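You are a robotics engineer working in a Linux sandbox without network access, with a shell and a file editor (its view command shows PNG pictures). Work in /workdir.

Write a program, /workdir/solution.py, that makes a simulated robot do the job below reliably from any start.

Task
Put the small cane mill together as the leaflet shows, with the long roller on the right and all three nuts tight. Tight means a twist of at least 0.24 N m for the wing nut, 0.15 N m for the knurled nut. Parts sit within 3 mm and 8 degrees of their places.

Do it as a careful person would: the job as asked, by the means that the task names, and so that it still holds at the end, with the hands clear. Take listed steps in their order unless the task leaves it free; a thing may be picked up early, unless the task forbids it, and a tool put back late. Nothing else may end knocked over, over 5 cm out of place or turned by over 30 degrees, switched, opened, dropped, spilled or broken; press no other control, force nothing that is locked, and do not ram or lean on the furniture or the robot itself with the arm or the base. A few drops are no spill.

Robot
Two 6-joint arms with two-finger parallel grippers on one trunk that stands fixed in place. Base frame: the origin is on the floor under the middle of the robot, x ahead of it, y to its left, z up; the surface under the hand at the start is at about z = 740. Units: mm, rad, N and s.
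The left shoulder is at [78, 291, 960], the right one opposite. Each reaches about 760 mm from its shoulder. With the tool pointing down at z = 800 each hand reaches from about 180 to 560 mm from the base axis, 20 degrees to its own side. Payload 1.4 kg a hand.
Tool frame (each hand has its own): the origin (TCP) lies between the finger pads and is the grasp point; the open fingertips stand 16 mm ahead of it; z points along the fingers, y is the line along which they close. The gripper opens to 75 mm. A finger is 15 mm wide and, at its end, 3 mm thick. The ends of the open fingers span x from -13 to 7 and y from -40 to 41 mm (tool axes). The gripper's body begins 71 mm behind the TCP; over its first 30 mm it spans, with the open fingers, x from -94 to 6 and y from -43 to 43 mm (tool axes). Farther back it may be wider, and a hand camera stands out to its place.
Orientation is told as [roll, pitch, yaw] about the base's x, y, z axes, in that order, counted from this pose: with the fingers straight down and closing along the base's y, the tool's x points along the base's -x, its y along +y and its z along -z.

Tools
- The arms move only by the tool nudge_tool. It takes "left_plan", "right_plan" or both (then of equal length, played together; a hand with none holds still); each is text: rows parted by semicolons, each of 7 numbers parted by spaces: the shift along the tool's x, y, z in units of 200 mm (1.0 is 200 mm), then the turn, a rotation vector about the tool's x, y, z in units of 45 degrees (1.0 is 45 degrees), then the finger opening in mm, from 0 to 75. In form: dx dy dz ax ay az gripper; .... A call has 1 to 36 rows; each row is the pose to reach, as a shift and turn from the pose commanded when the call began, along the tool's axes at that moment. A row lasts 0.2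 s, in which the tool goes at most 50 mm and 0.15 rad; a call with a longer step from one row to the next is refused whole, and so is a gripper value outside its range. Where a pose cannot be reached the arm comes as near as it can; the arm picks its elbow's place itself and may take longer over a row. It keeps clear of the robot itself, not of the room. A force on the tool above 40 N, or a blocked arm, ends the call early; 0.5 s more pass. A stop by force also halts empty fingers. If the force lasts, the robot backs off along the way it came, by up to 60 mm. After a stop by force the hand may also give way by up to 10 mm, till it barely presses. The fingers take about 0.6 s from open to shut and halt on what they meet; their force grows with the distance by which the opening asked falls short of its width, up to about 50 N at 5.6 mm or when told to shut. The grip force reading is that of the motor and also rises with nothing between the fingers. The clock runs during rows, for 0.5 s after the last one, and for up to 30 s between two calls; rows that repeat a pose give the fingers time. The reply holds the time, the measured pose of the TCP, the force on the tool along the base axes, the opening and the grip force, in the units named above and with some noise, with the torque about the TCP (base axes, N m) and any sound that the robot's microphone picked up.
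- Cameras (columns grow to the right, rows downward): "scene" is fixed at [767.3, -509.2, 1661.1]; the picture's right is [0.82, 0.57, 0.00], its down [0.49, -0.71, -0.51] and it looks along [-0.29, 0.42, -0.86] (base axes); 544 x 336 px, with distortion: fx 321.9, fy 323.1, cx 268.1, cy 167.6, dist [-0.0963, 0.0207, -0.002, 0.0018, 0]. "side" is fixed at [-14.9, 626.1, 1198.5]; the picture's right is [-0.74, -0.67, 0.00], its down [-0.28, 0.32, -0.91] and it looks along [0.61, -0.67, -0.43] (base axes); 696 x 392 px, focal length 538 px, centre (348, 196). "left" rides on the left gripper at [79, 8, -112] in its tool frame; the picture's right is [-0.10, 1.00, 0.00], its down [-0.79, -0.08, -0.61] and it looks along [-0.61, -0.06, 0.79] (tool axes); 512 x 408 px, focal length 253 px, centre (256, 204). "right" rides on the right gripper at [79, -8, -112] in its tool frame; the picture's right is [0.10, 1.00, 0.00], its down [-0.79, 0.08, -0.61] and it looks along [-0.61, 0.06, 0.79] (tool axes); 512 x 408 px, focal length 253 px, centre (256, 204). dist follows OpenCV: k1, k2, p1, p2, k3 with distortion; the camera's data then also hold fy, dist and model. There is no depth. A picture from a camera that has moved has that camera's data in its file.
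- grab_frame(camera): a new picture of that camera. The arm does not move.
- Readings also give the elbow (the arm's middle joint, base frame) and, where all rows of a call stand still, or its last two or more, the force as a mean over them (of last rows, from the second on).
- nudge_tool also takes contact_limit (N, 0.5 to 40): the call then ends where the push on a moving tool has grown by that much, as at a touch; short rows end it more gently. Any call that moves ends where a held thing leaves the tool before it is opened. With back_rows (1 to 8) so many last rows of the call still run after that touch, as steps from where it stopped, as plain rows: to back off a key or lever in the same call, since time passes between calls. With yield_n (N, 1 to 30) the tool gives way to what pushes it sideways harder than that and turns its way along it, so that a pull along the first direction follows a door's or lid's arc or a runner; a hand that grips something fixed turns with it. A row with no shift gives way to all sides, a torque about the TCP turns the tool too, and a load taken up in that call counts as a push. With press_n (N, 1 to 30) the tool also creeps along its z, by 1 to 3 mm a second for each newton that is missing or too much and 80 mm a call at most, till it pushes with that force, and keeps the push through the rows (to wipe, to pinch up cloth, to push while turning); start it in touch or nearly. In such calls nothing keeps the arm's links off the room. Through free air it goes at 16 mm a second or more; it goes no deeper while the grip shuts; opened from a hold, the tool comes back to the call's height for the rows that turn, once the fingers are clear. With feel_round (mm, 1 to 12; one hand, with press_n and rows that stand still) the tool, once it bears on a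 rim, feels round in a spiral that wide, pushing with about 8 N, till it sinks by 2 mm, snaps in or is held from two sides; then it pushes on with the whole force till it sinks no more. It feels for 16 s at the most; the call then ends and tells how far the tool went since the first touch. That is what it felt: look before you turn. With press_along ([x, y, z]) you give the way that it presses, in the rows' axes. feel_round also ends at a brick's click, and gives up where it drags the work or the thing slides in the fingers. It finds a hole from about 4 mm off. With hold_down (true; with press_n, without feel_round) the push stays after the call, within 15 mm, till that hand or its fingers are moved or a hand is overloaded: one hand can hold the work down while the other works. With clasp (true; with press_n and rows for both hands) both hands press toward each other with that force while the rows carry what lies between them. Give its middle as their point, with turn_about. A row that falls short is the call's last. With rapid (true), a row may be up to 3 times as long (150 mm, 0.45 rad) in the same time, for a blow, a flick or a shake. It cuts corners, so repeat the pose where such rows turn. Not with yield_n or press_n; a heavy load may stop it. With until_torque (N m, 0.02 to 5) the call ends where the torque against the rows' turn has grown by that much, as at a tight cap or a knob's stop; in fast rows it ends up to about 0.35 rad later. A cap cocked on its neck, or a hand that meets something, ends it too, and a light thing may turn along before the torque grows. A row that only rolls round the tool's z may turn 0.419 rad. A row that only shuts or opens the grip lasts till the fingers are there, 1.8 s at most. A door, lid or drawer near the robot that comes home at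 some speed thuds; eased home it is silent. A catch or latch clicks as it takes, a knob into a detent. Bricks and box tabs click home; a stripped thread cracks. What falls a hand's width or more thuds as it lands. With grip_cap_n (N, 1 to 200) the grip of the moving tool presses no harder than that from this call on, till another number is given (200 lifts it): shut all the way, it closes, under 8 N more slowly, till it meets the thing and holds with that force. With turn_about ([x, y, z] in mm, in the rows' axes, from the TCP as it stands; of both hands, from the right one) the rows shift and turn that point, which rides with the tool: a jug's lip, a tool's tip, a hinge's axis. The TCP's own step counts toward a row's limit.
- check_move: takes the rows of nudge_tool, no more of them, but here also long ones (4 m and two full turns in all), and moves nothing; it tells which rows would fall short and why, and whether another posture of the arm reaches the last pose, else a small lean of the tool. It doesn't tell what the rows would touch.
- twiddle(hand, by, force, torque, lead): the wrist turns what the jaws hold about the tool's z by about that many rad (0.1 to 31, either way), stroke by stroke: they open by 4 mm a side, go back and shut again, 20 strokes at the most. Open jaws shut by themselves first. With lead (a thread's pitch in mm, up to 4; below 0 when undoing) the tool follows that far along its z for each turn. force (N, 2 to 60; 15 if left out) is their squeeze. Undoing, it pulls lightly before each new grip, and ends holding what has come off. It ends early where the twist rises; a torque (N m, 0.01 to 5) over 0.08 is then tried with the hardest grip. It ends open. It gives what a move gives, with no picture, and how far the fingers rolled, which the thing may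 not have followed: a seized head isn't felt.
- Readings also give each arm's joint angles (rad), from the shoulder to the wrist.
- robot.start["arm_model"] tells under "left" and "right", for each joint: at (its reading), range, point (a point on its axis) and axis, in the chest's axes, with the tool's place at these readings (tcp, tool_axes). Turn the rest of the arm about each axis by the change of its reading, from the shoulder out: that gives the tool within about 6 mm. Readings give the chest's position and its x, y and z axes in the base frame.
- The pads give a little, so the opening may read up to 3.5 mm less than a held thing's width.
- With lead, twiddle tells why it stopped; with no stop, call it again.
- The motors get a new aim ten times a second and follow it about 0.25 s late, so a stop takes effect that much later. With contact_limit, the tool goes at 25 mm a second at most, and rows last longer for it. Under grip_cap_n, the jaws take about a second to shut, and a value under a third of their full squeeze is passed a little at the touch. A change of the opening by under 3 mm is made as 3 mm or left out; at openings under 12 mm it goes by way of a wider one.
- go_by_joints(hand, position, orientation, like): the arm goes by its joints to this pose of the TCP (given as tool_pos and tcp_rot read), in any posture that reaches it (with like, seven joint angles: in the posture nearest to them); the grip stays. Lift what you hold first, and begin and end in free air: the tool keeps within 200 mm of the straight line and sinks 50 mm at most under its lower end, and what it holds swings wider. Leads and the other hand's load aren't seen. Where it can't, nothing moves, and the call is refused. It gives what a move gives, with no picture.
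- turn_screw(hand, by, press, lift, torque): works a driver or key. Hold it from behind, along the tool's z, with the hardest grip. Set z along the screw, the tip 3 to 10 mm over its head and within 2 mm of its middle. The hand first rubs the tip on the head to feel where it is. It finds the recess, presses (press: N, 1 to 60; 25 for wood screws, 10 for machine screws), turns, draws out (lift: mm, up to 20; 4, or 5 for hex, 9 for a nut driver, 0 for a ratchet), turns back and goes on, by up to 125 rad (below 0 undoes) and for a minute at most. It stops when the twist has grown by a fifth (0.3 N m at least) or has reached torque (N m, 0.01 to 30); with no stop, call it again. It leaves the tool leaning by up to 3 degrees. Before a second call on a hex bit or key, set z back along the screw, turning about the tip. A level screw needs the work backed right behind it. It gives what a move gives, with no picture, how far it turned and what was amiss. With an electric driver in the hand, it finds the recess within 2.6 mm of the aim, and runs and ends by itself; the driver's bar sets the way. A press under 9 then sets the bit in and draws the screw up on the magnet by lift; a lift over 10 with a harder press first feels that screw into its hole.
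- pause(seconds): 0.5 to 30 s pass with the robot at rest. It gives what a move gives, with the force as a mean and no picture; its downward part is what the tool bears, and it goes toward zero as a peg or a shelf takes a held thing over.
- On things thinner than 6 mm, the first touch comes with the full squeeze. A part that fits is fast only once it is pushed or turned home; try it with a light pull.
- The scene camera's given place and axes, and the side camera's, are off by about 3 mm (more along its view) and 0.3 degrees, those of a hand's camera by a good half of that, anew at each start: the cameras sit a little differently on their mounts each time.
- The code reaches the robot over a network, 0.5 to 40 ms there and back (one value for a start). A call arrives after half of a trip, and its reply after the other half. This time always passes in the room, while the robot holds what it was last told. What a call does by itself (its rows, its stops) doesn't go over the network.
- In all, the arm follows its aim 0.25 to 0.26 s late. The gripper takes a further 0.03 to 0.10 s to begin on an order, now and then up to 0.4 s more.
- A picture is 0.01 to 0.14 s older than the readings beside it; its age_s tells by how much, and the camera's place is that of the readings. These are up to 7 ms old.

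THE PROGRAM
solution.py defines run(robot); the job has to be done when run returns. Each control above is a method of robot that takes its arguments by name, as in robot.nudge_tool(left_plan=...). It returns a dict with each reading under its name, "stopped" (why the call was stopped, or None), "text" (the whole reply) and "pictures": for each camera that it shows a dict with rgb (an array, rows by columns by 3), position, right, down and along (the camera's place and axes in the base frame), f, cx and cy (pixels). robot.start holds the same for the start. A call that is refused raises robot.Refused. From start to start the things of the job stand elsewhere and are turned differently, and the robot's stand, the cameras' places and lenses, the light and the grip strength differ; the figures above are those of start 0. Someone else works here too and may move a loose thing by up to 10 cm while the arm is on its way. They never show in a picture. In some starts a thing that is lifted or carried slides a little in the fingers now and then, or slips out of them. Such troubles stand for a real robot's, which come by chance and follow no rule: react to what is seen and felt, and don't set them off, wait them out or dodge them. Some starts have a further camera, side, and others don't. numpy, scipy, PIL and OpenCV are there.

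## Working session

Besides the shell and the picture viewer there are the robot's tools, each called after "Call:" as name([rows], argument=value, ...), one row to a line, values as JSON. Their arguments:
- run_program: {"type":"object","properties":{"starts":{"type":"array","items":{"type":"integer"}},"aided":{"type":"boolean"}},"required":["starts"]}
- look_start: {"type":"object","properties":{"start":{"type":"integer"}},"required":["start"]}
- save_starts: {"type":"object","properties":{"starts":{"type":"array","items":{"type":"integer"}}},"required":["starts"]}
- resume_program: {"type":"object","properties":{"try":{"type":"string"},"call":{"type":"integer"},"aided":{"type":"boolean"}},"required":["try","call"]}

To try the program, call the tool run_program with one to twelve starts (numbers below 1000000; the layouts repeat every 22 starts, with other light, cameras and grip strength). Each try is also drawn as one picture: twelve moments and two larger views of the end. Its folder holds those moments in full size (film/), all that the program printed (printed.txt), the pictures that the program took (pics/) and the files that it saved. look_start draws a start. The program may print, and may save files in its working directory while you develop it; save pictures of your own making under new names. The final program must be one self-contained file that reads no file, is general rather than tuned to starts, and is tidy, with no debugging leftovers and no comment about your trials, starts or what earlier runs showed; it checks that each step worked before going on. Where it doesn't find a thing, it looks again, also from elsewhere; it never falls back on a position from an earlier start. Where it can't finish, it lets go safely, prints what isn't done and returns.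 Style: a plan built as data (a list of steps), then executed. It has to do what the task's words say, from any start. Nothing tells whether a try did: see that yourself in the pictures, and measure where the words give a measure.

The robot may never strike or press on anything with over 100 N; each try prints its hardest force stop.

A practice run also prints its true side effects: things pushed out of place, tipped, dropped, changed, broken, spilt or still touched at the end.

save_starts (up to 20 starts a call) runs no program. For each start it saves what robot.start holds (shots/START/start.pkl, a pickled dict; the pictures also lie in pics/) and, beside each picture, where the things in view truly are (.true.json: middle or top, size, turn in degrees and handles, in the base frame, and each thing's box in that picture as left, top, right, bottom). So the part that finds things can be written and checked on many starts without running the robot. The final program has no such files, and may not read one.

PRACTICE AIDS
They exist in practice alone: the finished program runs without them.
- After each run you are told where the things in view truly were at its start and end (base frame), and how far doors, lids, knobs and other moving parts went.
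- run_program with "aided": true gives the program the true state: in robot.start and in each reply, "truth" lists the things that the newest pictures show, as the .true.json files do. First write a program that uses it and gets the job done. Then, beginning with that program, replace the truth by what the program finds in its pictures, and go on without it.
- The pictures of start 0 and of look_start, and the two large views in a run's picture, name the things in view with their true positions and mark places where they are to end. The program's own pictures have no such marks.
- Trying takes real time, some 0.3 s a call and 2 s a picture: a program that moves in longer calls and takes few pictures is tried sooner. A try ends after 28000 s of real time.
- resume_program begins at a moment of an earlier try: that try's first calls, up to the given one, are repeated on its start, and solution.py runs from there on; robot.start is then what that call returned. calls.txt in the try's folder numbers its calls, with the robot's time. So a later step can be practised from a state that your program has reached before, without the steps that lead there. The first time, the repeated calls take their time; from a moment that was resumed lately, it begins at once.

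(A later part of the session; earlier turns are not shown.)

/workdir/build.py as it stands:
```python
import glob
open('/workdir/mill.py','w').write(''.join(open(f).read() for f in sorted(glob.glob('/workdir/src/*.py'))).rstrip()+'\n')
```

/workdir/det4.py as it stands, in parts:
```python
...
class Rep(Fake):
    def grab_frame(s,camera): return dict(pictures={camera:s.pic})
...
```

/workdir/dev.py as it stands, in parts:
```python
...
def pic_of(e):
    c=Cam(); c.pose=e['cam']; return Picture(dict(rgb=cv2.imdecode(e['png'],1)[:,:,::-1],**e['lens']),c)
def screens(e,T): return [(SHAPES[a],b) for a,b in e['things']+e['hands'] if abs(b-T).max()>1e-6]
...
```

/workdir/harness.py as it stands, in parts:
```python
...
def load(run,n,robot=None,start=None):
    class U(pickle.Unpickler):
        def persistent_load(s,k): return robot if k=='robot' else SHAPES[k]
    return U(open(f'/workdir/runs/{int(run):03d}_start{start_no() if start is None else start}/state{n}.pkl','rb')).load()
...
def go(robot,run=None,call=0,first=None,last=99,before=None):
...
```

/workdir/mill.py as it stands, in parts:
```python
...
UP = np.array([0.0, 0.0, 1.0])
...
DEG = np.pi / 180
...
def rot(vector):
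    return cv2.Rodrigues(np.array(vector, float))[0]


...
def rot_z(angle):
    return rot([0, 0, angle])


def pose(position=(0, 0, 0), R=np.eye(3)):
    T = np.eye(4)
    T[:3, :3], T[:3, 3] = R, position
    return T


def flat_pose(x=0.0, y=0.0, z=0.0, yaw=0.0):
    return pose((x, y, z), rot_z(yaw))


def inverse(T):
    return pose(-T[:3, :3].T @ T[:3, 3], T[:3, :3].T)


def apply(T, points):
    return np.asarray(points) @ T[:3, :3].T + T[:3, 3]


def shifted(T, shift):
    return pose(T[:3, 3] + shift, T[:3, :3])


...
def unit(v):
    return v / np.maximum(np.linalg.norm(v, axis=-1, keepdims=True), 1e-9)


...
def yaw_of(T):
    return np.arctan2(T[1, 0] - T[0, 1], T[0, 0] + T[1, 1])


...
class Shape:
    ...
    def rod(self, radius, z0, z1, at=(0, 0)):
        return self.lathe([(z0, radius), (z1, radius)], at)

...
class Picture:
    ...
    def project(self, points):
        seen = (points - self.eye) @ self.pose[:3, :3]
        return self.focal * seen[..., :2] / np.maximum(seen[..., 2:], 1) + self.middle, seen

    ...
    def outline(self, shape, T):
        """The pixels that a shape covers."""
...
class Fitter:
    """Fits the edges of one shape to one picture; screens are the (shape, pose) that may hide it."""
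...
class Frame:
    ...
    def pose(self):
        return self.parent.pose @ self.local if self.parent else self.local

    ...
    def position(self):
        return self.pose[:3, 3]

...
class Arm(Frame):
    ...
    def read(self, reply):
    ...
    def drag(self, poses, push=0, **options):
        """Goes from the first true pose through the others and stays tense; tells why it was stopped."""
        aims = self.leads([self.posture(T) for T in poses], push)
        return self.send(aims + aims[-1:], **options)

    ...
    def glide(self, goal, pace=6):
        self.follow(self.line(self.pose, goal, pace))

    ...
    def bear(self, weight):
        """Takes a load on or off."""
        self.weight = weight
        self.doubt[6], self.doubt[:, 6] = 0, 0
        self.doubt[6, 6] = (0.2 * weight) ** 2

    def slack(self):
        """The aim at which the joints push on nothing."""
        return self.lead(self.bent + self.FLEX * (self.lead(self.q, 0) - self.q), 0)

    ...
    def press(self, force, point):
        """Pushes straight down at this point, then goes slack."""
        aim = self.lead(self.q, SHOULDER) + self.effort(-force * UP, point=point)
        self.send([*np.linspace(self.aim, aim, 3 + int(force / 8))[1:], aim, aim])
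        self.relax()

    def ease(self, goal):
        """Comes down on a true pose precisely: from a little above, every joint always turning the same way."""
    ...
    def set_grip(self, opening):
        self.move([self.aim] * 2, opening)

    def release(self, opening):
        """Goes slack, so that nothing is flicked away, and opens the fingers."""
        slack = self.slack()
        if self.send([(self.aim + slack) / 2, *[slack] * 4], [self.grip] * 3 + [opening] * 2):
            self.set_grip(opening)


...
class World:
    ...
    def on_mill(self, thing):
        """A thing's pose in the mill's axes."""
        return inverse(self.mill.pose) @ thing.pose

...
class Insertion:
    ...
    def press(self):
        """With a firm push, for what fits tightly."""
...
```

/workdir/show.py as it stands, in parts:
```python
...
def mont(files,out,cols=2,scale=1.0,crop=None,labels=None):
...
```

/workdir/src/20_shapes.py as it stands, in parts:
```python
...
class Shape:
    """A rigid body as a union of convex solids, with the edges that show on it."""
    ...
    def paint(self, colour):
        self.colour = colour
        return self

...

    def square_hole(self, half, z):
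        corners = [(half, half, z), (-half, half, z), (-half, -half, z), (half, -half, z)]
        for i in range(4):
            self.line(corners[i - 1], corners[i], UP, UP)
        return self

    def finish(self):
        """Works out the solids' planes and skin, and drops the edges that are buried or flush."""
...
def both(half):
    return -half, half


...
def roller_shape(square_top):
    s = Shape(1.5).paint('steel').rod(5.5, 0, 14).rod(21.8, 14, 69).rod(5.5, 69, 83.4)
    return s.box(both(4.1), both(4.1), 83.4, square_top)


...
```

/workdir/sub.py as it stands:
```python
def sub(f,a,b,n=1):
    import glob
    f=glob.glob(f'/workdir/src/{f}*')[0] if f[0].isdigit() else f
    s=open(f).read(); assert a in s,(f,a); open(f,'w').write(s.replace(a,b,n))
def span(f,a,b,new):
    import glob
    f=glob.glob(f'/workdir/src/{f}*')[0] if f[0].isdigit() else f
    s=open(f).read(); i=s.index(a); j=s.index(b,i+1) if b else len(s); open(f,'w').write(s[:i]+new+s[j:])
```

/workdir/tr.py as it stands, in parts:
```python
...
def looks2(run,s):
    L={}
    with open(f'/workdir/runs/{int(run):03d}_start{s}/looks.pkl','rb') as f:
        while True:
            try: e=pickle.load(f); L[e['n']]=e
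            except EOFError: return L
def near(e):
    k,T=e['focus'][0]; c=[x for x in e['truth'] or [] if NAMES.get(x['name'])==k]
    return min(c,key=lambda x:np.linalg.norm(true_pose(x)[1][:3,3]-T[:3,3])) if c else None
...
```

Call:
resume_program(try="042_start8", call=149, aided=true)

```text
start 8: the program ran to its end; ended at 606 s after 299 calls; force stops 0; side effects: none; picture: runs/045_start8/film.png
truly, at the start (base frame, mm): brass bush middle [424.0, -7.0, 750.0], turned -123.0 degrees; short roller middle [627.0, 150.0, 799.0], turned -56.0 degrees; mill gear middle [679.0, -143.0, 749.0], turned -56.0 degrees; brass bush middle [522.0, 146.0, 750.0], turned -82.0 degrees; long roller middle [667.0, 90.0, 811.0], turned -56.0 degrees; mill gear middle [640.0, -309.0, 749.0], turned -112.0 degrees; bridge plate middle [432.0, 165.0, 757.0], turned -112.0 degrees; mill crank middle [572.0, -299.0, 770.0], turned -95.0 degrees; drain strainer middle [529.0, 251.0, 755.0], turned -121.0 degrees; wing nut middle [395.0, -119.0, 750.0], turned -8.0 degrees; wing nut middle [512.0, -343.0, 750.0], turned 0.0 degrees; knurled nut middle [412.0, -352.0, 747.0], turned -106.0 degrees; bridge rest middle [432.0, 165.0, 746.0], turned -112.0 degrees; drilled block middle [647.0, 120.0, 751.0], turned -56.0 degrees
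truly, at the end (base frame, mm): brass bush middle [536.0, -26.0, 792.0], turned -90.0 degrees; short roller middle [544.0, -32.0, 842.0], turned -21.0 degrees; mill gear middle [679.0, -143.0, 749.0], turned -56.0 degrees; brass bush middle [535.0, -74.0, 791.0], turned -112.0 degrees; long roller middle [667.0, 90.0, 811.0], turned -56.0 degrees; mill gear middle [640.0, -309.0, 749.0], turned -112.0 degrees; bridge plate middle [432.0, 165.0, 757.0], turned -112.0 degrees; mill crank middle [572.0, -299.0, 770.0], turned -95.0 degrees; drain strainer middle [475.0, -50.0, 795.0], turned -146.0 degrees; wing nut middle [395.0, -119.0, 750.0], turned -8.0 degrees; wing nut middle [512.0, -343.0, 750.0], turned 0.0 degrees; knurled nut middle [412.0, -352.0, 747.0], turned -106.0 degrees; drilled block middle [647.0, 120.0, 751.0], turned -56.0 degrees; bridge rest middle [432.0, 165.0, 746.0], turned -112.0 degrees; cane mill leaflet middle [855.0, -144.0, 873.0], turned -91.0 degrees

real 0 s, waited 0, cpu 1
held ('[536, -26, 840] t2', 'b0/-96', True)
0 [536, -26, 838] t1 b1/-94 | held [536, -26, 839] t1 b1/-94
1 [535, -26, 838] t1 b1/-94 | held [536, -27, 841] t1 b1/-94
2 [534, -26, 838] t0 b0/-94 | held [535, -26, 839] t0 b0/-94
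3 [535, -26, 838] t0 b0/-94 | held [535, -26, 839] t0 b0/-94
4 [535, -26, 838] t0 b0/-94 | held [535, -26, 843] t0 b0/-94
5 [535, -26, 838] t0 b0/-94 | held [535, -26, 839] t0 b0/-94
6 [535, -26, 838] t0 b0/-94 | held [535, -25, 838] t1 b0/-94
7 [535, -26, 838] t0 b0/-94 | held [535, -26, 841] t0 b0/-94
8 [535, -26, 838] t0 b0/-94 | held [535, -26, 838] t0 b0/-94
9 [535, -26, 838] t0 b0/-94 | held [535, -26, 842] t0 b0/-94
10 [535, -26, 838] t0 b0/-94 | held [535, -26, 838] t0 b0/-94
11 [535, -26, 838] t0 b0/-94 | held [535, -26, 842] t0 b0/-94
12 [535, -26, 838] t0 b0/-94 | held [535, -26, 842] t0 b0/-94
13 [535, -26, 838] t0 b0/-94 | held [535, -26, 838] t0 b0/-94
14 [535, -26, 838] t0 b0/-94 | held [535, -25, 839] t0 b0/-94
15 [535, -26, 838] t0 b0/-94 | held [535, -25, 839] t0 b0/-94
16 [535, -26, 838] t0 b0/-94 | held [535, -25, 842] t0 b0/-94
17 [535, -26, 838] t0 b0/-94 | held [535, -26, 841] t0 b0/-94
18 [535, -26, 838] t0 b0/-94 | held [535, -26, 840] t0 b0/-94
19 [535, -26, 838] t0 b0/-94 | held [535, -26, 838] t1 b0/-94
20 [535, -26, 838] t0 b0/-94 | held [535, -26, 840] t0 b0/-94
21 [535, -26, 838] t0 b0/-94 | held [535, -25, 839] t0 b0/-94
22 [535, -26, 838] t0 b0/-94 | held [535, -25, 841] t0 b0/-94
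23 [535, -26, 838] t0 b0/-93 | held [535, -25, 839] t0 b0/-93
24 [535, -25, 838] t0 b0/-93 | held [535, -25, 842] t0 b0/-93
25 [535, -25, 838] t0 b0/-93 | held [535, -25, 842] t0 b0/-93
26 [535, -26, 838] t0 b0/-92 | held [535, -25, 838] t0 b0/-92
27 [535, -25, 838] t0 b0/-92 | held [535, -25, 840] t0 b0/-92
28 [535, -26, 838] t0 b0/-92 | held [535, -25, 839] t1 b0/-92
29 [534, -25, 838] t0 b0/-92 | held [534, -25, 839] t0 b0/-92
30 [535, -25, 838] t0 b0/-92 | held [534, -25, 841] t0 b0/-92
31 [535, -25, 838] t0 b0/-92 | held [534, -25, 840] t0 b0/-92
32 [535, -25, 838] t0 b0/-92 | held [535, -26, 842] t0 b0/-92
33 [534, -26, 838] t0 b0/-92 | held [534, -25, 841] t0 b0/-92
34 [535, -26, 838] t0 b0/-92 | held [535, -25, 838] t0 b0/-92
35 [535, -25, 838] t0 b0/-92 | held [535, -26, 839] t0 b0/-92
36 [534, -25, 838] t0 b0/-92 | held [534, -25, 838] t0 b0/-92
37 [534, -25, 838] t0 b0/-92 | held [535, -25, 843] t0 b0/-92
38 [544, -32, 842] t13 b2/-90 |
```

```bash
cd /workdir; python3 ov.py 42 8 154 160 176 177 -s 5 -b 70 -c 2; cp v/a.png v/b.png; python3 ov.py 42 8 154 160 176 177 -s 5 -b 70 -c 2 -r; cat tr.py
```

```text
# tr.py RUN START from to : truth of the focus thing at each look
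from dev import *
def looks2(run,s):
    L={}
    with open(f'/workdir/runs/{int(run):03d}_start{s}/looks.pkl','rb') as f:
        while True:
            try: e=pickle.load(f); L[e['n']]=e
            except EOFError: return L
def near(e):
    k,T=e['focus'][0]; c=[x for x in e['truth'] or [] if NAMES.get(x['name'])==k]
    return min(c,key=lambda x:np.linalg.norm(true_pose(x)[1][:3,3]-T[:3,3])) if c else None
if __name__=='__main__':
    L=looks2(*sys.argv[1:3]); a,b=map(int,sys.argv[3:5])
    for n,e in L.items():
        if a<=n<=b and e['focus']:
            x=near(e); print(n,e['side'][0],e['focus'][0][0],x and (x['centre'],x['foot_top_z'],x['yaw'],x['tilt']))
```

View /workdir/v/b.png

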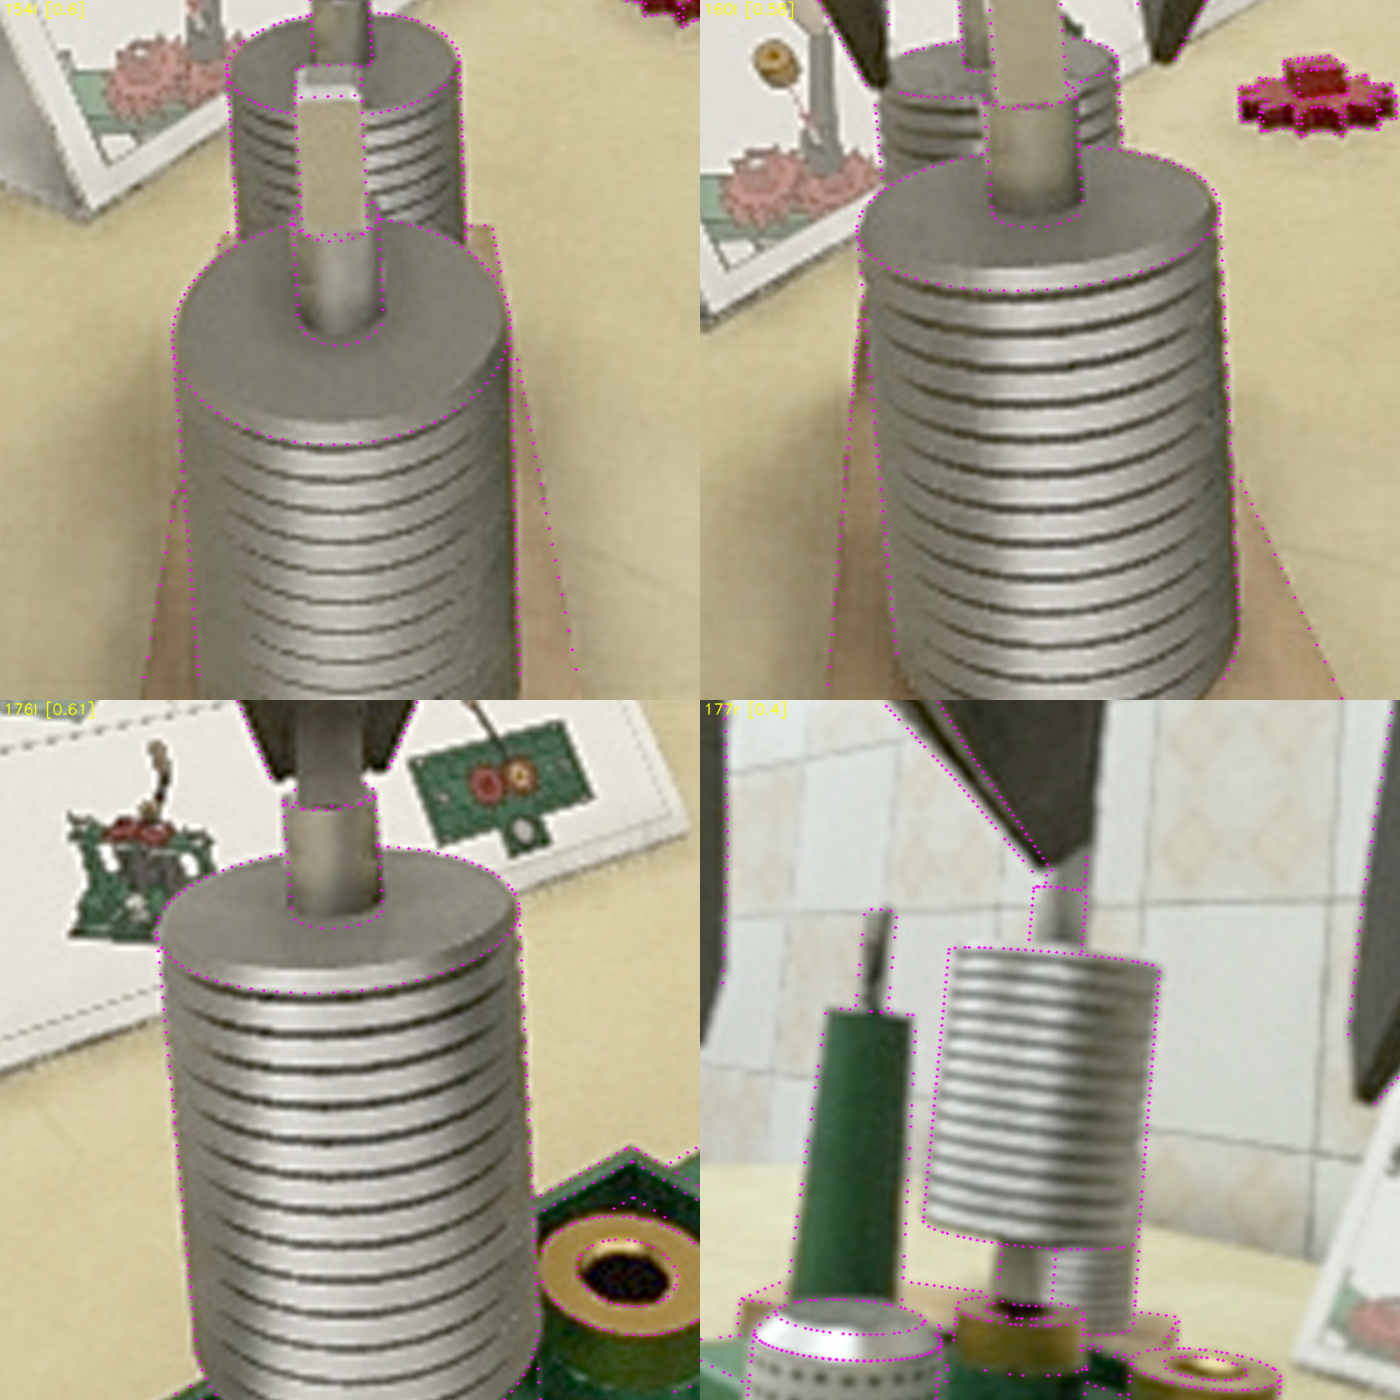

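```bash
cd /workdir; cat > rl1.py <<'E'
from tr import *
import matplotlib
E
python3 -c "import matplotlib" 2>&1; cat > rl1.py <<'E'
from tr import *
# unwrap: sample the picture along the roller's near generator and far rim for an upright roller
L=looks2(42,8); ims=[];labs=[]
for run,s,n in((42,8,160),(42,8,157),(42,9,None),(42,11,None),(42,19,None)):
    L=looks2(run,s)
    if n is None: n=[m for m,e in L.items() if e['focus'] and 'roller' in e['focus'][0][0] and e['focus'][0][1][2,3]<750][2]
    e=L[n]; p=pic_of(e); k,T=e['focus'][0]
    top=apply(T,(0,0,69)); U=flat_pose(*top[:2],748)
    d=unit((p.eye-U[:3,3])*[1,1,0]); zs=np.arange(5,75,.1)
    def samp(P): u=p.project(P)[0]; return cv2.remap(p.rgb[:,:,1].astype(np.float32),np.float32(u)[None],None,cv2.INTER_CUBIC)[0]
    v=samp(U[:3,3]+21.8*d+zs[:,None]*UP); mins=[i for i in range(8,len(v)-8) if v[i]==v[i-8:i+9].min() and v[max(0,i-15):i+15].max()-v[i]>25]
    print(n,'elev',np.degrees(np.arcsin(unit(p.eye-top)[2])).round(),'grooves',zs[mins].round(1))
    print('  near',v[600::4].round(0))
    rs=np.arange(16,28,.5); print('  far ',samp(U[:3,3]+69*UP-rs[:,None]*d).round(0))
    c=p.project(top)[0]; b=48; im=p.rgb[int(c[1]-30):int(c[1]+30),int(c[0]-b):int(c[0]+b),::-1]
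    ims.append(cv2.resize(im[::-1,::-1],None,fx=7,fy=7,interpolation=cv2.INTER_CUBIC)); labs.append(str(n))
mont(ims[:4],'v/a.png',2,labels=labs)
E
python3 rl1.py
```

```text
Traceback (most recent call last):
  File "<string>", line 1, in <module>
    import matplotlib
ModuleNotFoundError: No module named 'matplotlib'
160 elev 20.0 grooves [15.9 20.2 22.6 24.2 28.2 32.1 34.2 36.  38.1 40.1 41.7 44.  45.7 48.  49.7 52.  53.7 55.9 59.8 61.8 63.8 65.8 67.8 71.8]
  near [172. 173. 165. 169. 191. 134.  48.  24.  53. 131. 184. 165. 163. 178. 175. 107.  66.  59.  67.  66.  66.  66.  67.  62.  60.]
  far  [ 95.  96.  97.  97.  97.  97.  98.  98.  99. 100. 101. 102. 102. 103. 103. 102. 102. 101. 101. 100. 101. 101. 102. 103.]
157 elev 29.0 grooves [14.3 18.2 20.4 22.2 24.3 26.3 28.3 30.6 32.2 36.3 40.3 42.  44.2 46.5 48.2 52.2 54.3 56.1 60.1 62.1 64.1 65.8 68.  69.9 71.8]
  near [210. 196. 178. 182. 190. 180. 144.  66.  54. 116. 174. 191. 173. 175. 192. 182. 104.  66.  74.  79.  82.  82.  80.  79.  79.]
  far  [114. 116. 118. 120. 121. 121. 119. 117. 118. 120. 123. 124. 125. 124. 122. 122. 120. 113. 100.  88.  81.  87. 103. 117.]
180 elev 21.0 grooves [ 7.6 15.3 17.2 19.6 23.6 25.9 27.7 31.7 35.8 39.9 43.9 47.9 50.2 51.8 55.9 57.9 60.  63.9 68.2 71.9]
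  near [ 97. 107. 103. 103. 114. 105.  54.  22.  15.  38.  91.  97.  86.  86.  89.  82.  66.  55.  56.  59.  60.  60.  59.  58.  56.]
  far  [59. 60. 59. 58. 58. 57. 58. 58. 59. 58. 57. 56. 55. 53. 53. 52. 52. 52. 53. 53. 53. 54. 55. 56.]
160 elev 22.0 grooves [14.8 18.9 23.1 27.2 31.3 35.4 39.5 43.5 47.6 51.6 55.6 59.8 63.8 67.9]
  near [111. 111. 109. 113. 116.  95.  55.  21.  38.  82. 110. 112. 111. 110. 108.  97.  78.  66.  64.  61.  61.  62.  63.  63.  62.]
  far  [64. 65. 66. 66. 67. 68. 68. 69. 69. 70. 70. 71. 71. 71. 71. 72. 72. 72. 71. 71. 71. 71. 71. 72.]
160 elev 20.0 grooves [ 7.6 15.5 19.4 21.7 23.5 25.7 27.6 31.4 35.4 39.4 41.2 43.5 47.3 51.5 55.3 59.3 63.2 67.2 70.8]
  near [106. 105. 114. 121.  68.  24.  26.  60.  95. 108. 103. 102. 108.  99.  66.  60.  63.  65.  65.  65.  65.  63.  60.  58.  57.]
  far  [65. 65. 65. 66. 66. 67. 68. 69. 70. 70. 71. 71. 72. 72. 72. 73. 73. 73. 74. 74. 75. 75. 75. 75.]
```

View /workdir/v/a.png

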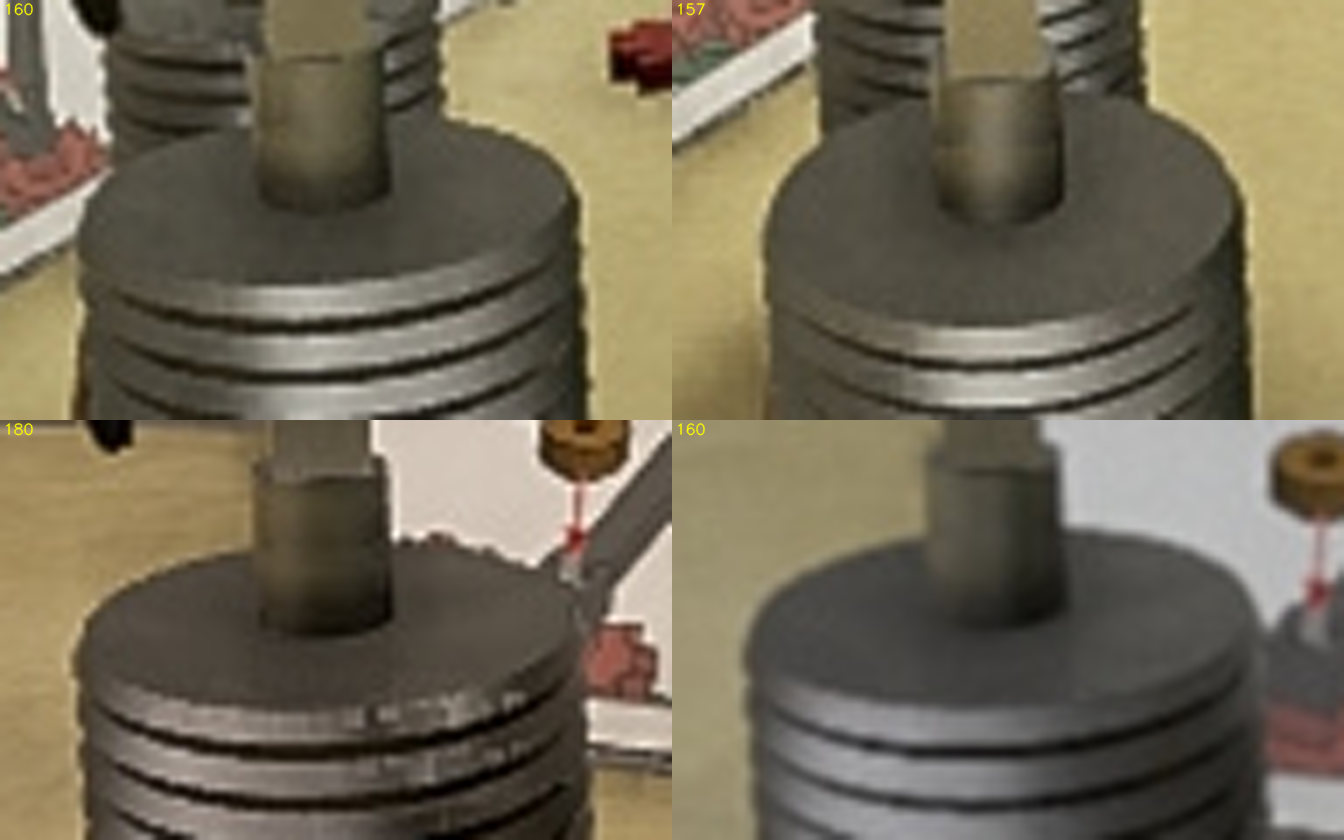

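```bash
cd /workdir; cat > rl2.py <<'E'
from tr import *
D=[]
for run,ss in((42,(8,9,11,19)),(29,range(8))):
    for s in ss:
        for n,e in looks2(run,s).items():
            if e['focus'] and 'roller' in e['focus'][0][0] and e['shares'][0] and e['shares'][0]>.3:
                x=near(e)
                if x and x['tilt']==0: D.append((run,s,n,e,x))
print(len(D))
def shape(top,flip,r=21.8,zt=69,zb=14):
    s=Shape(1.5).paint('steel').rod(5.5,0,zb).rod(r,zb,zt)
    if flip: s.creases[-1][:,2:]*=-1
    s.rod(5.5,zt,83.4).box(both(4.1),both(4.1),83.4,top)
    if top>110: s.rod(2.75,113.8,127)
    return s.finish()
P=[(pic_of(e),e,x) for _,_,_,e,x in D[::2]]
def ev(**k):
    S={'short roller':shape(102,**k),'long roller':shape(113.8,**k)}; out=[]
    for p,e,x in P:
        kind,T=e['focus'][0]; U=flat_pose(*apply(T,(0,0,50))[:2],x['foot_top_z'][0],yaw_of(T))
        f=Fitter(p,S[kind],screens(e,T)).fit(U,np.diag(np.square([1.5,1.5,1.5,.03,.03,.03])))
        if not f: continue
        d=unit((p.eye-U[:3,3])*[1,1,0]); c=apply(f.pose,(0,0,50))-[*x['centre'][:2],x['foot_top_z'][0]+50]
        out.append([f.pose[:3,2]@d/DEG,f.pose[:3,2]@np.cross(UP,d)/DEG,c@d,c[2],f.share,np.linalg.norm(p.eye-U[:3,3])])
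    o=np.array(out); m=o[:,5]<200
    print(k,'near',o[m].mean(0)[:5].round(2),o[m].std(0)[:4].round(2),m.sum(),'far',o[~m].mean(0)[:5].round(2),o[~m].std(0)[:4].round(2))
ev(flip=0); ev(flip=1)
for k in (dict(zt=69.5),dict(zt=70),dict(zt=68.5),dict(r=22),dict(r=21.6),dict(zb=13.5),dict(zb=14.5)): ev(flip=1,**k)
E
time python3 rl2.py
```

```text
138
{'flip': 0} near [1.42 0.16 2.25 0.64 0.62] [1.27 0.26 4.87 0.31] 36 far [0.82 0.16 1.69 0.6  0.63] [0.91 0.25 4.88 0.52]
{'flip': 1} near [-0.14  0.13  1.19  0.66  0.64] [0.63 0.24 4.82 0.28] 36 far [0.34 0.2  1.4  0.5  0.63] [0.64 0.34 4.9  0.51]
{'flip': 1, 'zt': 69.5} near [-0.51  0.13  1.16  0.25  0.65] [0.51 0.25 4.87 0.27] 36 far [-0.17  0.22  1.3   0.08  0.63] [0.57 0.37 4.89 0.52]
{'flip': 1, 'zt': 70} near [-0.62  0.15  1.36 -0.17  0.64] [0.47 0.25 4.82 0.26] 36 far [-0.66  0.23  1.23 -0.32  0.63] [0.51 0.35 4.89 0.53]
{'flip': 1, 'zt': 68.5} near [0.08 0.13 1.38 1.12 0.63] [0.75 0.24 4.77 0.29] 36 far [0.78 0.2  1.42 0.89 0.62] [0.8  0.36 4.91 0.5 ]
{'flip': 1, 'r': 22} near [-0.51  0.15  0.56  0.46  0.65] [0.44 0.25 4.78 0.3 ] 36 far [-0.02  0.23  0.83  0.14  0.63] [0.57 0.37 4.84 0.49]
{'flip': 1, 'r': 21.6} near [0.21 0.12 1.81 0.87 0.62] [0.83 0.26 4.88 0.28] 36 far [0.74 0.15 1.93 0.87 0.62] [0.79 0.29 4.93 0.49]
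{'flip': 1, 'zb': 13.5} near [-0.11  0.17  1.31  0.67  0.63] [0.69 0.26 4.82 0.29] 36 far [0.29 0.2  1.31 0.51 0.63] [0.76 0.33 4.95 0.5 ]
{'flip': 1, 'zb': 14.5} near [-0.22  0.12  1.34  0.66  0.65] [0.51 0.25 4.74 0.28] 36 far [0.36 0.22 1.45 0.48 0.63] [0.57 0.38 4.84 0.5 ]
real	0m24.018s
user	0m21.166s
sys	0m3.130s
```

```bash
cd /workdir; python3 - <<'E'
s=open('rl2.py').read()
s=s.replace("o=np.array(out); m=","o=np.array(out); o=o[abs(o[:,2])<5]; m=").replace(s[s.index("ev(flip=0)"):],"ev(flip=0)\nfor r in (21.8,21.9,22):\n  for zt in (69,69.4):\n    ev(flip=1,r=r,zt=zt,zb=14.3)\n")
exec(s)
E
```

```text
138
{'flip': 0} near [ 1.25  0.13 -0.52  0.62  0.62] [1.43 0.27 1.93 0.31] 26 far [ 0.75  0.17 -0.12  0.53  0.62] [1.06 0.21 2.07 0.55]
{'flip': 1, 'r': 21.8, 'zt': 69, 'zb': 14.3} near [-0.26  0.11 -0.75  0.67  0.64] [0.56 0.27 2.28 0.29] 26 far [0.25 0.21 0.25 0.46 0.62] [0.62 0.38 2.42 0.51]
{'flip': 1, 'r': 21.8, 'zt': 69.4, 'zb': 14.3} near [-0.45  0.11 -0.96  0.31  0.64] [0.53 0.26 2.15 0.26] 27 far [-0.09  0.19  0.18  0.14  0.63] [0.55 0.36 2.5  0.51]
{'flip': 1, 'r': 21.9, 'zt': 69, 'zb': 14.3} near [-0.41  0.12 -0.99  0.57  0.65] [0.46 0.27 2.23 0.3 ] 26 far [ 0.12  0.2  -0.26  0.24  0.63] [0.62 0.4  2.35 0.43]
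{'flip': 1, 'r': 21.9, 'zt': 69.4, 'zb': 14.3} near [-0.61  0.12 -1.22  0.23  0.65] [0.49 0.25 2.23 0.27] 27 far [-0.23  0.14 -0.08 -0.02  0.64] [0.48 0.24 2.47 0.5 ]
{'flip': 1, 'r': 22, 'zt': 69, 'zb': 14.3} near [-0.54  0.13 -1.05  0.49  0.64] [0.39 0.27 2.1  0.3 ] 25 far [-0.09  0.22 -0.32  0.13  0.63] [0.55 0.39 2.5  0.47]
{'flip': 1, 'r': 22, 'zt': 69.4, 'zb': 14.3} near [-0.75  0.13 -0.94  0.12  0.65] [0.45 0.27 1.86 0.28] 23 far [-0.45  0.23 -0.38 -0.19  0.63] [0.48 0.4  2.46 0.54]
```

```bash
cd /workdir; python3 - <<'E'
from sub import *
sub('20',"""    def square_hole(""","""    def rounded(self):
        \"\"\"The last edge is a blunt one, which shows only as an outline.\"\"\"
        self.creases[-1][:, 2:] *= -1
        return self

    def square_hole(""")
sub('20',".rod(21.8, 14, 69).rod(5.5, 69, 83.4)",".rod(21.8, 14, 69.3).rounded().rod(5.5, 69.3, 83.4)")
E
python3 build.py; cat runs/045_start8/states.txt; cat > cyc.py <<'E'
from harness import *
import harness
def T(robot,side='right'):
    r=robot.grab_frame(camera=side)
    x=[t for t in r['truth'] if t['name']=='short roller']; b=[t for t in r['truth'] if t['name']=='brass bush' and abs(t['centre'][1]+26)<5]
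    return (x and '%s t%d'%([int(v) for v in x[0]['centre']],x[0]['tilt']))or'-', (b and 'b%d/%d/%d'%(b[0]['centre'][2],b[0]['tilt'],b[0]['yaw']))or'-', bool(x and x[0]['tilt']<8)
def cycles(robot,mode,N,seed,tilt=1.0):
    n=int(open('/workdir/runs/045_start8/states.txt').read().split()[0])
    w=go(robot,45,n,last=-1); robot=w.robot; arm=w.left; thing=arm.held; t0=time.time()
    seat=w.mill.pose@flat_pose(0,24,47,yaw_of(w.on_mill(thing))); rg=np.random.default_rng(seed)
    low=seat@inverse(thing.local); arm.bear(0); arm.release(20); hs=[]
    for k in range(N):
        arm.glide(low,3); arm.set_grip(0); z0=arm.position[2]
        if abs(arm.opening-8)>.8 or np.linalg.norm(arm.position-low[:3,3])>6: print('EVENT at',k,arm.opening,T(robot)); break
        arm.bear(5.2)
        P=seat@pose(np.r_[rg.normal(0,.6,2),0],rot(np.r_[rg.normal(0,tilt*DEG,2),0]))@inverse(thing.local); P[2,3]=z0
        at=lambda h: shifted(P,h*UP)
        top=[at(h) for h in (0,3,6,9,9.1)]
        if mode=='drop': stop=arm.drag(top+[at(8),at(6.5),at(5)])
        if mode=='gentle': stop=arm.drag(top+[at(h) for h in (7,5,3.5,2,1,0,-1)])
        if mode=='press': stop=arm.drag(top+[at(h) for h in (6,3,0,-1.5)]); arm.press(12,thing.position)
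        hs.append(arm.position[2]-z0)
        if stop or arm.opening<7: print('EVENT held at',k,stop,arm.opening,T(robot)); break
        arm.bear(0); arm.release(20)
        if k%25==24: print(k,*T(robot)[:2],end=' | ')
    print('heights',np.percentile(hs,[5,25,50,75,95]).round(1),'real',round(time.time()-t0))
E
cat > solution.py <<'E'
import sys; sys.path.insert(0,'/workdir')
from cyc import *
def run(robot): cycles(robot,'drop',150,1)
E
```

```text
180 held
```

Call:
resume_program(try="045_start8", call=180, aided=true)

```text
start 8: the program crashed; ended at 280 s after 6 calls; force stops 1, the hardest at 40 N; side effects: none; picture: runs/046_start8/film.png
truly, at the start (base frame, mm): brass bush middle [424.0, -7.0, 750.0], turned -123.0 degrees; short roller middle [627.0, 150.0, 799.0], turned -56.0 degrees; mill gear middle [679.0, -143.0, 749.0], turned -56.0 degrees; brass bush middle [522.0, 146.0, 750.0], turned -82.0 degrees; long roller middle [667.0, 90.0, 811.0], turned -56.0 degrees; mill gear middle [640.0, -309.0, 749.0], turned -112.0 degrees; bridge plate middle [432.0, 165.0, 757.0], turned -112.0 degrees; mill crank middle [572.0, -299.0, 770.0], turned -95.0 degrees; drain strainer middle [529.0, 251.0, 755.0], turned -121.0 degrees; wing nut middle [395.0, -119.0, 750.0], turned -8.0 degrees; wing nut middle [512.0, -343.0, 750.0], turned 0.0 degrees; knurled nut middle [412.0, -352.0, 747.0], turned -106.0 degrees; bridge rest middle [432.0, 165.0, 746.0], turned -112.0 degrees; drilled block middle [647.0, 120.0, 751.0], turned -56.0 degrees
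truly, at the end (base frame, mm): brass bush middle [535.0, -27.0, 792.0], turned -93.0 degrees; short roller middle [446.0, 45.0, 762.0], turned -170.0 degrees; mill gear middle [679.0, -143.0, 749.0], turned -56.0 degrees; brass bush middle [535.0, -74.0, 791.0], turned -112.0 degrees; long roller middle [667.0, 90.0, 811.0], turned -56.0 degrees; mill gear middle [640.0, -309.0, 749.0], turned -112.0 degrees; bridge plate middle [431.0, 166.0, 757.0], turned -113.0 degrees; mill crank middle [572.0, -299.0, 770.0], turned -95.0 degrees; drain strainer middle [475.0, -50.0, 795.0], turned -146.0 degrees; wing nut middle [395.0, -119.0, 750.0], turned -8.0 degrees; wing nut middle [512.0, -343.0, 750.0], turned 0.0 degrees; knurled nut middle [412.0, -352.0, 747.0], turned -106.0 degrees; drilled block middle [647.0, 120.0, 751.0], turned -56.0 degrees; bridge rest middle [431.0, 166.0, 746.0], turned -113.0 degrees; cane mill leaflet middle [855.0, -144.0, 873.0], turned -91.0 degrees

real 0 s, waited 0, cpu 1
EVENT at 0 0.0 ('[446, 45, 762] t90', 'b792/4/-93', False)
Traceback (most recent call last):
  File "solution.py", line 3, in run
    def run(robot): cycles(robot,'drop',150,1)
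                    ~~~~~~^^^^^^^^^^^^^^^^^^^^
  File "/workdir/cyc.py", line 26, in cycles
    print('heights',np.percentile(hs,[5,25,50,75,95]).round(1),'real',round(time.time()-t0))
                    ~~~~~~~~~~~~~^^^^^^^^^^^^^^^^^^^^
IndexError: index -1 is out of bounds for axis 0 with size 0
```

```bash
cd /workdir; python3 - <<'E'
from sub import *
sub('cyc.py',"w=go(robot,45,n,last=-1); robot=w.robot;","harness.R=robot=Spy(robot,181); w,_=load(45,n,robot); w.robot=robot;")
sub('cyc.py',"arm.bear(0); arm.release(20); hs=[]","arm.bear(0); arm.aim=arm.slack(); arm.grip=26; arm.read(robot.start); hs=[0]")
sub('cyc.py',"rot(np.r_[rg.normal(0,tilt*DEG,2),0])","rot(tilt*DEG*rot_z(rg.uniform(0,6.3))[0])")
E
cat > solution.py <<'E'
import sys; sys.path.insert(0,'/workdir')
from cyc import *
def run(robot): cycles(robot,'gentle',100,1,2.0)
E
```

```text
(no output)
```

Call:
resume_program(try="045_start8", call=181, aided=true)

```text
start 8: the program ran to its end; ended at 316 s after 23 calls; force stops 0; side effects: moenda idle is still touched; picture: runs/047_start8/film.png
truly, at the start (base frame, mm): brass bush middle [424.0, -7.0, 750.0], turned -123.0 degrees; short roller middle [627.0, 150.0, 799.0], turned -56.0 degrees; mill gear middle [679.0, -143.0, 749.0], turned -56.0 degrees; brass bush middle [522.0, 146.0, 750.0], turned -82.0 degrees; long roller middle [667.0, 90.0, 811.0], turned -56.0 degrees; mill gear middle [640.0, -309.0, 749.0], turned -112.0 degrees; bridge plate middle [432.0, 165.0, 757.0], turned -112.0 degrees; mill crank middle [572.0, -299.0, 770.0], turned -95.0 degrees; drain strainer middle [529.0, 251.0, 755.0], turned -121.0 degrees; wing nut middle [395.0, -119.0, 750.0], turned -8.0 degrees; wing nut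 middle [512.0, -343.0, 750.0], turned 0.0 degrees; knurled nut middle [412.0, -352.0, 747.0], turned -106.0 degrees; bridge rest middle [432.0, 165.0, 746.0], turned -112.0 degrees; drilled block middle [647.0, 120.0, 751.0], turned -56.0 degrees
truly, at the end (base frame, mm): brass bush middle [535.0, -25.0, 791.0], turned -94.0 degrees; short roller middle [535.0, -25.0, 838.0], turned -29.0 degrees; mill gear middle [679.0, -143.0, 749.0], turned -56.0 degrees; brass bush middle [535.0, -74.0, 791.0], turned -112.0 degrees; long roller middle [667.0, 90.0, 811.0], turned -56.0 degrees; mill gear middle [640.0, -309.0, 749.0], turned -112.0 degrees; bridge plate middle [432.0, 165.0, 757.0], turned -112.0 degrees; mill crank middle [572.0, -299.0, 770.0], turned -95.0 degrees; drain strainer middle [475.0, -50.0, 795.0], turned -146.0 degrees; wing nut middle [395.0, -119.0, 750.0], turned -8.0 degrees; wing nut middle [512.0, -343.0, 750.0], turned 0.0 degrees; knurled nut middle [412.0, -352.0, 747.0], turned -106.0 degrees; drilled block middle [647.0, 120.0, 751.0], turned -56.0 degrees; bridge rest middle [432.0, 165.0, 746.0], turned -112.0 degrees; cane mill leaflet middle [855.0, -144.0, 873.0], turned -91.0 degrees
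EVENT at 5 10.1 ('[535, -25, 838] t0', 'b791/0/-94', True)
heights [-0.5 -0.2  0.1  0.4  9.5] real 48
```

```bash
cd /workdir; python3 - <<'E'
from sub import *
sub('cyc.py',"low=seat@inverse(thing.local);","thing.local=thing.local@pose((0,0,-4)); low=seat@inverse(thing.local);")
sub('cyc.py',"print('EVENT at',k,arm.opening,T(robot)); break","""
            t=T(robot); print('odd at',k,arm.opening,t)
            if not t[2]: break
            arm.release(20); arm.ease(low); continue""")
E
cat cyc.py | sed -n 10,24p
```

```text
    seat=w.mill.pose@flat_pose(0,24,47,yaw_of(w.on_mill(thing))); rg=np.random.default_rng(seed)
    thing.local=thing.local@pose((0,0,-4)); low=seat@inverse(thing.local); arm.bear(0); arm.aim=arm.slack(); arm.grip=26; arm.read(robot.start); hs=[0]
    for k in range(N):
        arm.glide(low,3); arm.set_grip(0); z0=arm.position[2]
        if abs(arm.opening-8)>.8 or np.linalg.norm(arm.position-low[:3,3])>6: 
            t=T(robot); print('odd at',k,arm.opening,t)
            if not t[2]: break
            arm.release(20); arm.ease(low); continue
        arm.bear(5.2)
        P=seat@pose(np.r_[rg.normal(0,.6,2),0],rot(tilt*DEG*rot_z(rg.uniform(0,6.3))[0]))@inverse(thing.local); P[2,3]=z0
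        at=lambda h: shifted(P,h*UP)
        top=[at(h) for h in (0,3,6,9,9.1)]
        if mode=='drop': stop=arm.drag(top+[at(8),at(6.5),at(5)])
        if mode=='gentle': stop=arm.drag(top+[at(h) for h in (7,5,3.5,2,1,0,-1)])
        if mode=='press': stop=arm.drag(top+[at(h) for h in (6,3,0,-1.5)]); arm.press(12,thing.position)
```

Call:
resume_program(try="045_start8", call=181, aided=true)

```text
start 8: the program ran to its end; ended at 323 s after 28 calls; force stops 0; side effects: none; picture: runs/048_start8/film.png
truly, at the start (base frame, mm): brass bush middle [424.0, -7.0, 750.0], turned -123.0 degrees; short roller middle [627.0, 150.0, 799.0], turned -56.0 degrees; mill gear middle [679.0, -143.0, 749.0], turned -56.0 degrees; brass bush middle [522.0, 146.0, 750.0], turned -82.0 degrees; long roller middle [667.0, 90.0, 811.0], turned -56.0 degrees; mill gear middle [640.0, -309.0, 749.0], turned -112.0 degrees; bridge plate middle [432.0, 165.0, 757.0], turned -112.0 degrees; mill crank middle [572.0, -299.0, 770.0], turned -95.0 degrees; drain strainer middle [529.0, 251.0, 755.0], turned -121.0 degrees; wing nut middle [395.0, -119.0, 750.0], turned -8.0 degrees; wing nut middle [512.0, -343.0, 750.0], turned 0.0 degrees; knurled nut middle [412.0, -352.0, 747.0], turned -106.0 degrees; bridge rest middle [432.0, 165.0, 746.0], turned -112.0 degrees; drilled block middle [647.0, 120.0, 751.0], turned -56.0 degrees
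truly, at the end (base frame, mm): brass bush middle [535.0, -26.0, 791.0], turned -95.0 degrees; short roller middle [630.0, -98.0, 762.0], turned 61.0 degrees; mill gear middle [679.0, -143.0, 749.0], turned -56.0 degrees; brass bush middle [535.0, -74.0, 791.0], turned -112.0 degrees; long roller middle [667.0, 90.0, 811.0], turned -56.0 degrees; mill gear middle [640.0, -309.0, 749.0], turned -112.0 degrees; bridge plate middle [432.0, 165.0, 757.0], turned -112.0 degrees; mill crank middle [572.0, -299.0, 770.0], turned -95.0 degrees; drain strainer middle [475.0, -50.0, 795.0], turned -146.0 degrees; wing nut middle [395.0, -119.0, 750.0], turned -8.0 degrees; wing nut middle [512.0, -343.0, 750.0], turned 0.0 degrees; knurled nut middle [412.0, -352.0, 747.0], turned -106.0 degrees; drilled block middle [647.0, 120.0, 751.0], turned -56.0 degrees; bridge rest middle [432.0, 165.0, 746.0], turned -112.0 degrees; cane mill leaflet middle [855.0, -144.0, 873.0], turned -91.0 degrees
odd at 5 0.0 ('[547, -34, 852] t4', 'b791/0/-95', True)
odd at 6 0.0 ('[630, -98, 762] t90', 'b791/0/-95', False)
heights [-0.4 -0.3  0.1  8.6 13.1] real 55
```

```bash
cd /workdir; python3 - <<'E'
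from sub import *
span('cyc.py',"        top=[at(h)","        hs.append","""        h=0
        while arm.position[2]-z0<2.5 and h<12: arm.drag([at(h),at(h+1.5),at(h+3)]); h+=3
        up=arm.position[2]-z0; ups.append(up); stop=None
        if mode=='gentle' or up>7: stop=arm.drag([at(h) for h in np.linspace(up,-1 if mode!='drop' else 3,int(up/1.2)+3)])
        if mode=='press': arm.press(12,thing.position)
""")
sub('cyc.py',"hs=[0]","hs=[0]; ups=[0]")
sub('cyc.py',"'real',round","'ups',np.percentile(ups,[5,50,95,100]).round(1),'last',np.round(ups[-2:],1),np.round(hs[-2:],1),'real',round")
E
cat > solution.py <<'E'
import sys; sys.path.insert(0,'/workdir')
from cyc import *
def run(robot): cycles(robot,'gentle',80,2,2.0)
E
```

```text
(no output)
```

Call:
resume_program(try="045_start8", call=181, aided=true)

```text
start 8: the program ran to its end; ended at 542 s after 163 calls; force stops 0; side effects: none; picture: runs/049_start8/film.png
truly, at the start (base frame, mm): brass bush middle [424.0, -7.0, 750.0], turned -123.0 degrees; short roller middle [627.0, 150.0, 799.0], turned -56.0 degrees; mill gear middle [679.0, -143.0, 749.0], turned -56.0 degrees; brass bush middle [522.0, 146.0, 750.0], turned -82.0 degrees; long roller middle [667.0, 90.0, 811.0], turned -56.0 degrees; mill gear middle [640.0, -309.0, 749.0], turned -112.0 degrees; bridge plate middle [432.0, 165.0, 757.0], turned -112.0 degrees; mill crank middle [572.0, -299.0, 770.0], turned -95.0 degrees; drain strainer middle [529.0, 251.0, 755.0], turned -121.0 degrees; wing nut middle [395.0, -119.0, 750.0], turned -8.0 degrees; wing nut middle [512.0, -343.0, 750.0], turned 0.0 degrees; knurled nut middle [412.0, -352.0, 747.0], turned -106.0 degrees; bridge rest middle [432.0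, 165.0, 746.0], turned -112.0 degrees; drilled block middle [647.0, 120.0, 751.0], turned -56.0 degrees
truly, at the end (base frame, mm): brass bush middle [534.0, -26.0, 792.0], turned -87.0 degrees; short roller middle [656.0, -67.0, 762.0], turned 94.0 degrees; mill gear middle [679.0, -143.0, 749.0], turned -56.0 degrees; brass bush middle [535.0, -74.0, 791.0], turned -112.0 degrees; long roller middle [667.0, 90.0, 811.0], turned -56.0 degrees; mill gear middle [640.0, -309.0, 749.0], turned -112.0 degrees; bridge plate middle [432.0, 165.0, 757.0], turned -112.0 degrees; mill crank middle [572.0, -299.0, 770.0], turned -95.0 degrees; drain strainer middle [475.0, -50.0, 795.0], turned -146.0 degrees; wing nut middle [395.0, -119.0, 750.0], turned -8.0 degrees; wing nut middle [512.0, -343.0, 750.0], turned 0.0 degrees; knurled nut middle [412.0, -352.0, 747.0], turned -106.0 degrees; drilled block middle [647.0, 120.0, 751.0], turned -56.0 degrees; bridge rest middle [432.0, 165.0, 746.0], turned -112.0 degrees; cane mill leaflet middle [855.0, -144.0, 873.0], turned -91.0 degrees
24 [536, -26, 838] t0 b791/0/-94 | odd at 30 0.0 ('[656, -67, 762] t90', 'b792/1/-87', False)
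heights [-1.  -0.7 -0.4 -0.   0.3] ups [ 3.   5.5 20.2 21.3] last [2.8 5.3] [-0.6  0.3] real 299
```

```bash
cd /workdir
cat > solution.py <<'E'
import sys; sys.path.insert(0,'/workdir')
from cyc import *
def run(robot): cycles(robot,'gentle',120,3,0.5)
E
```

```text
(no output)
```

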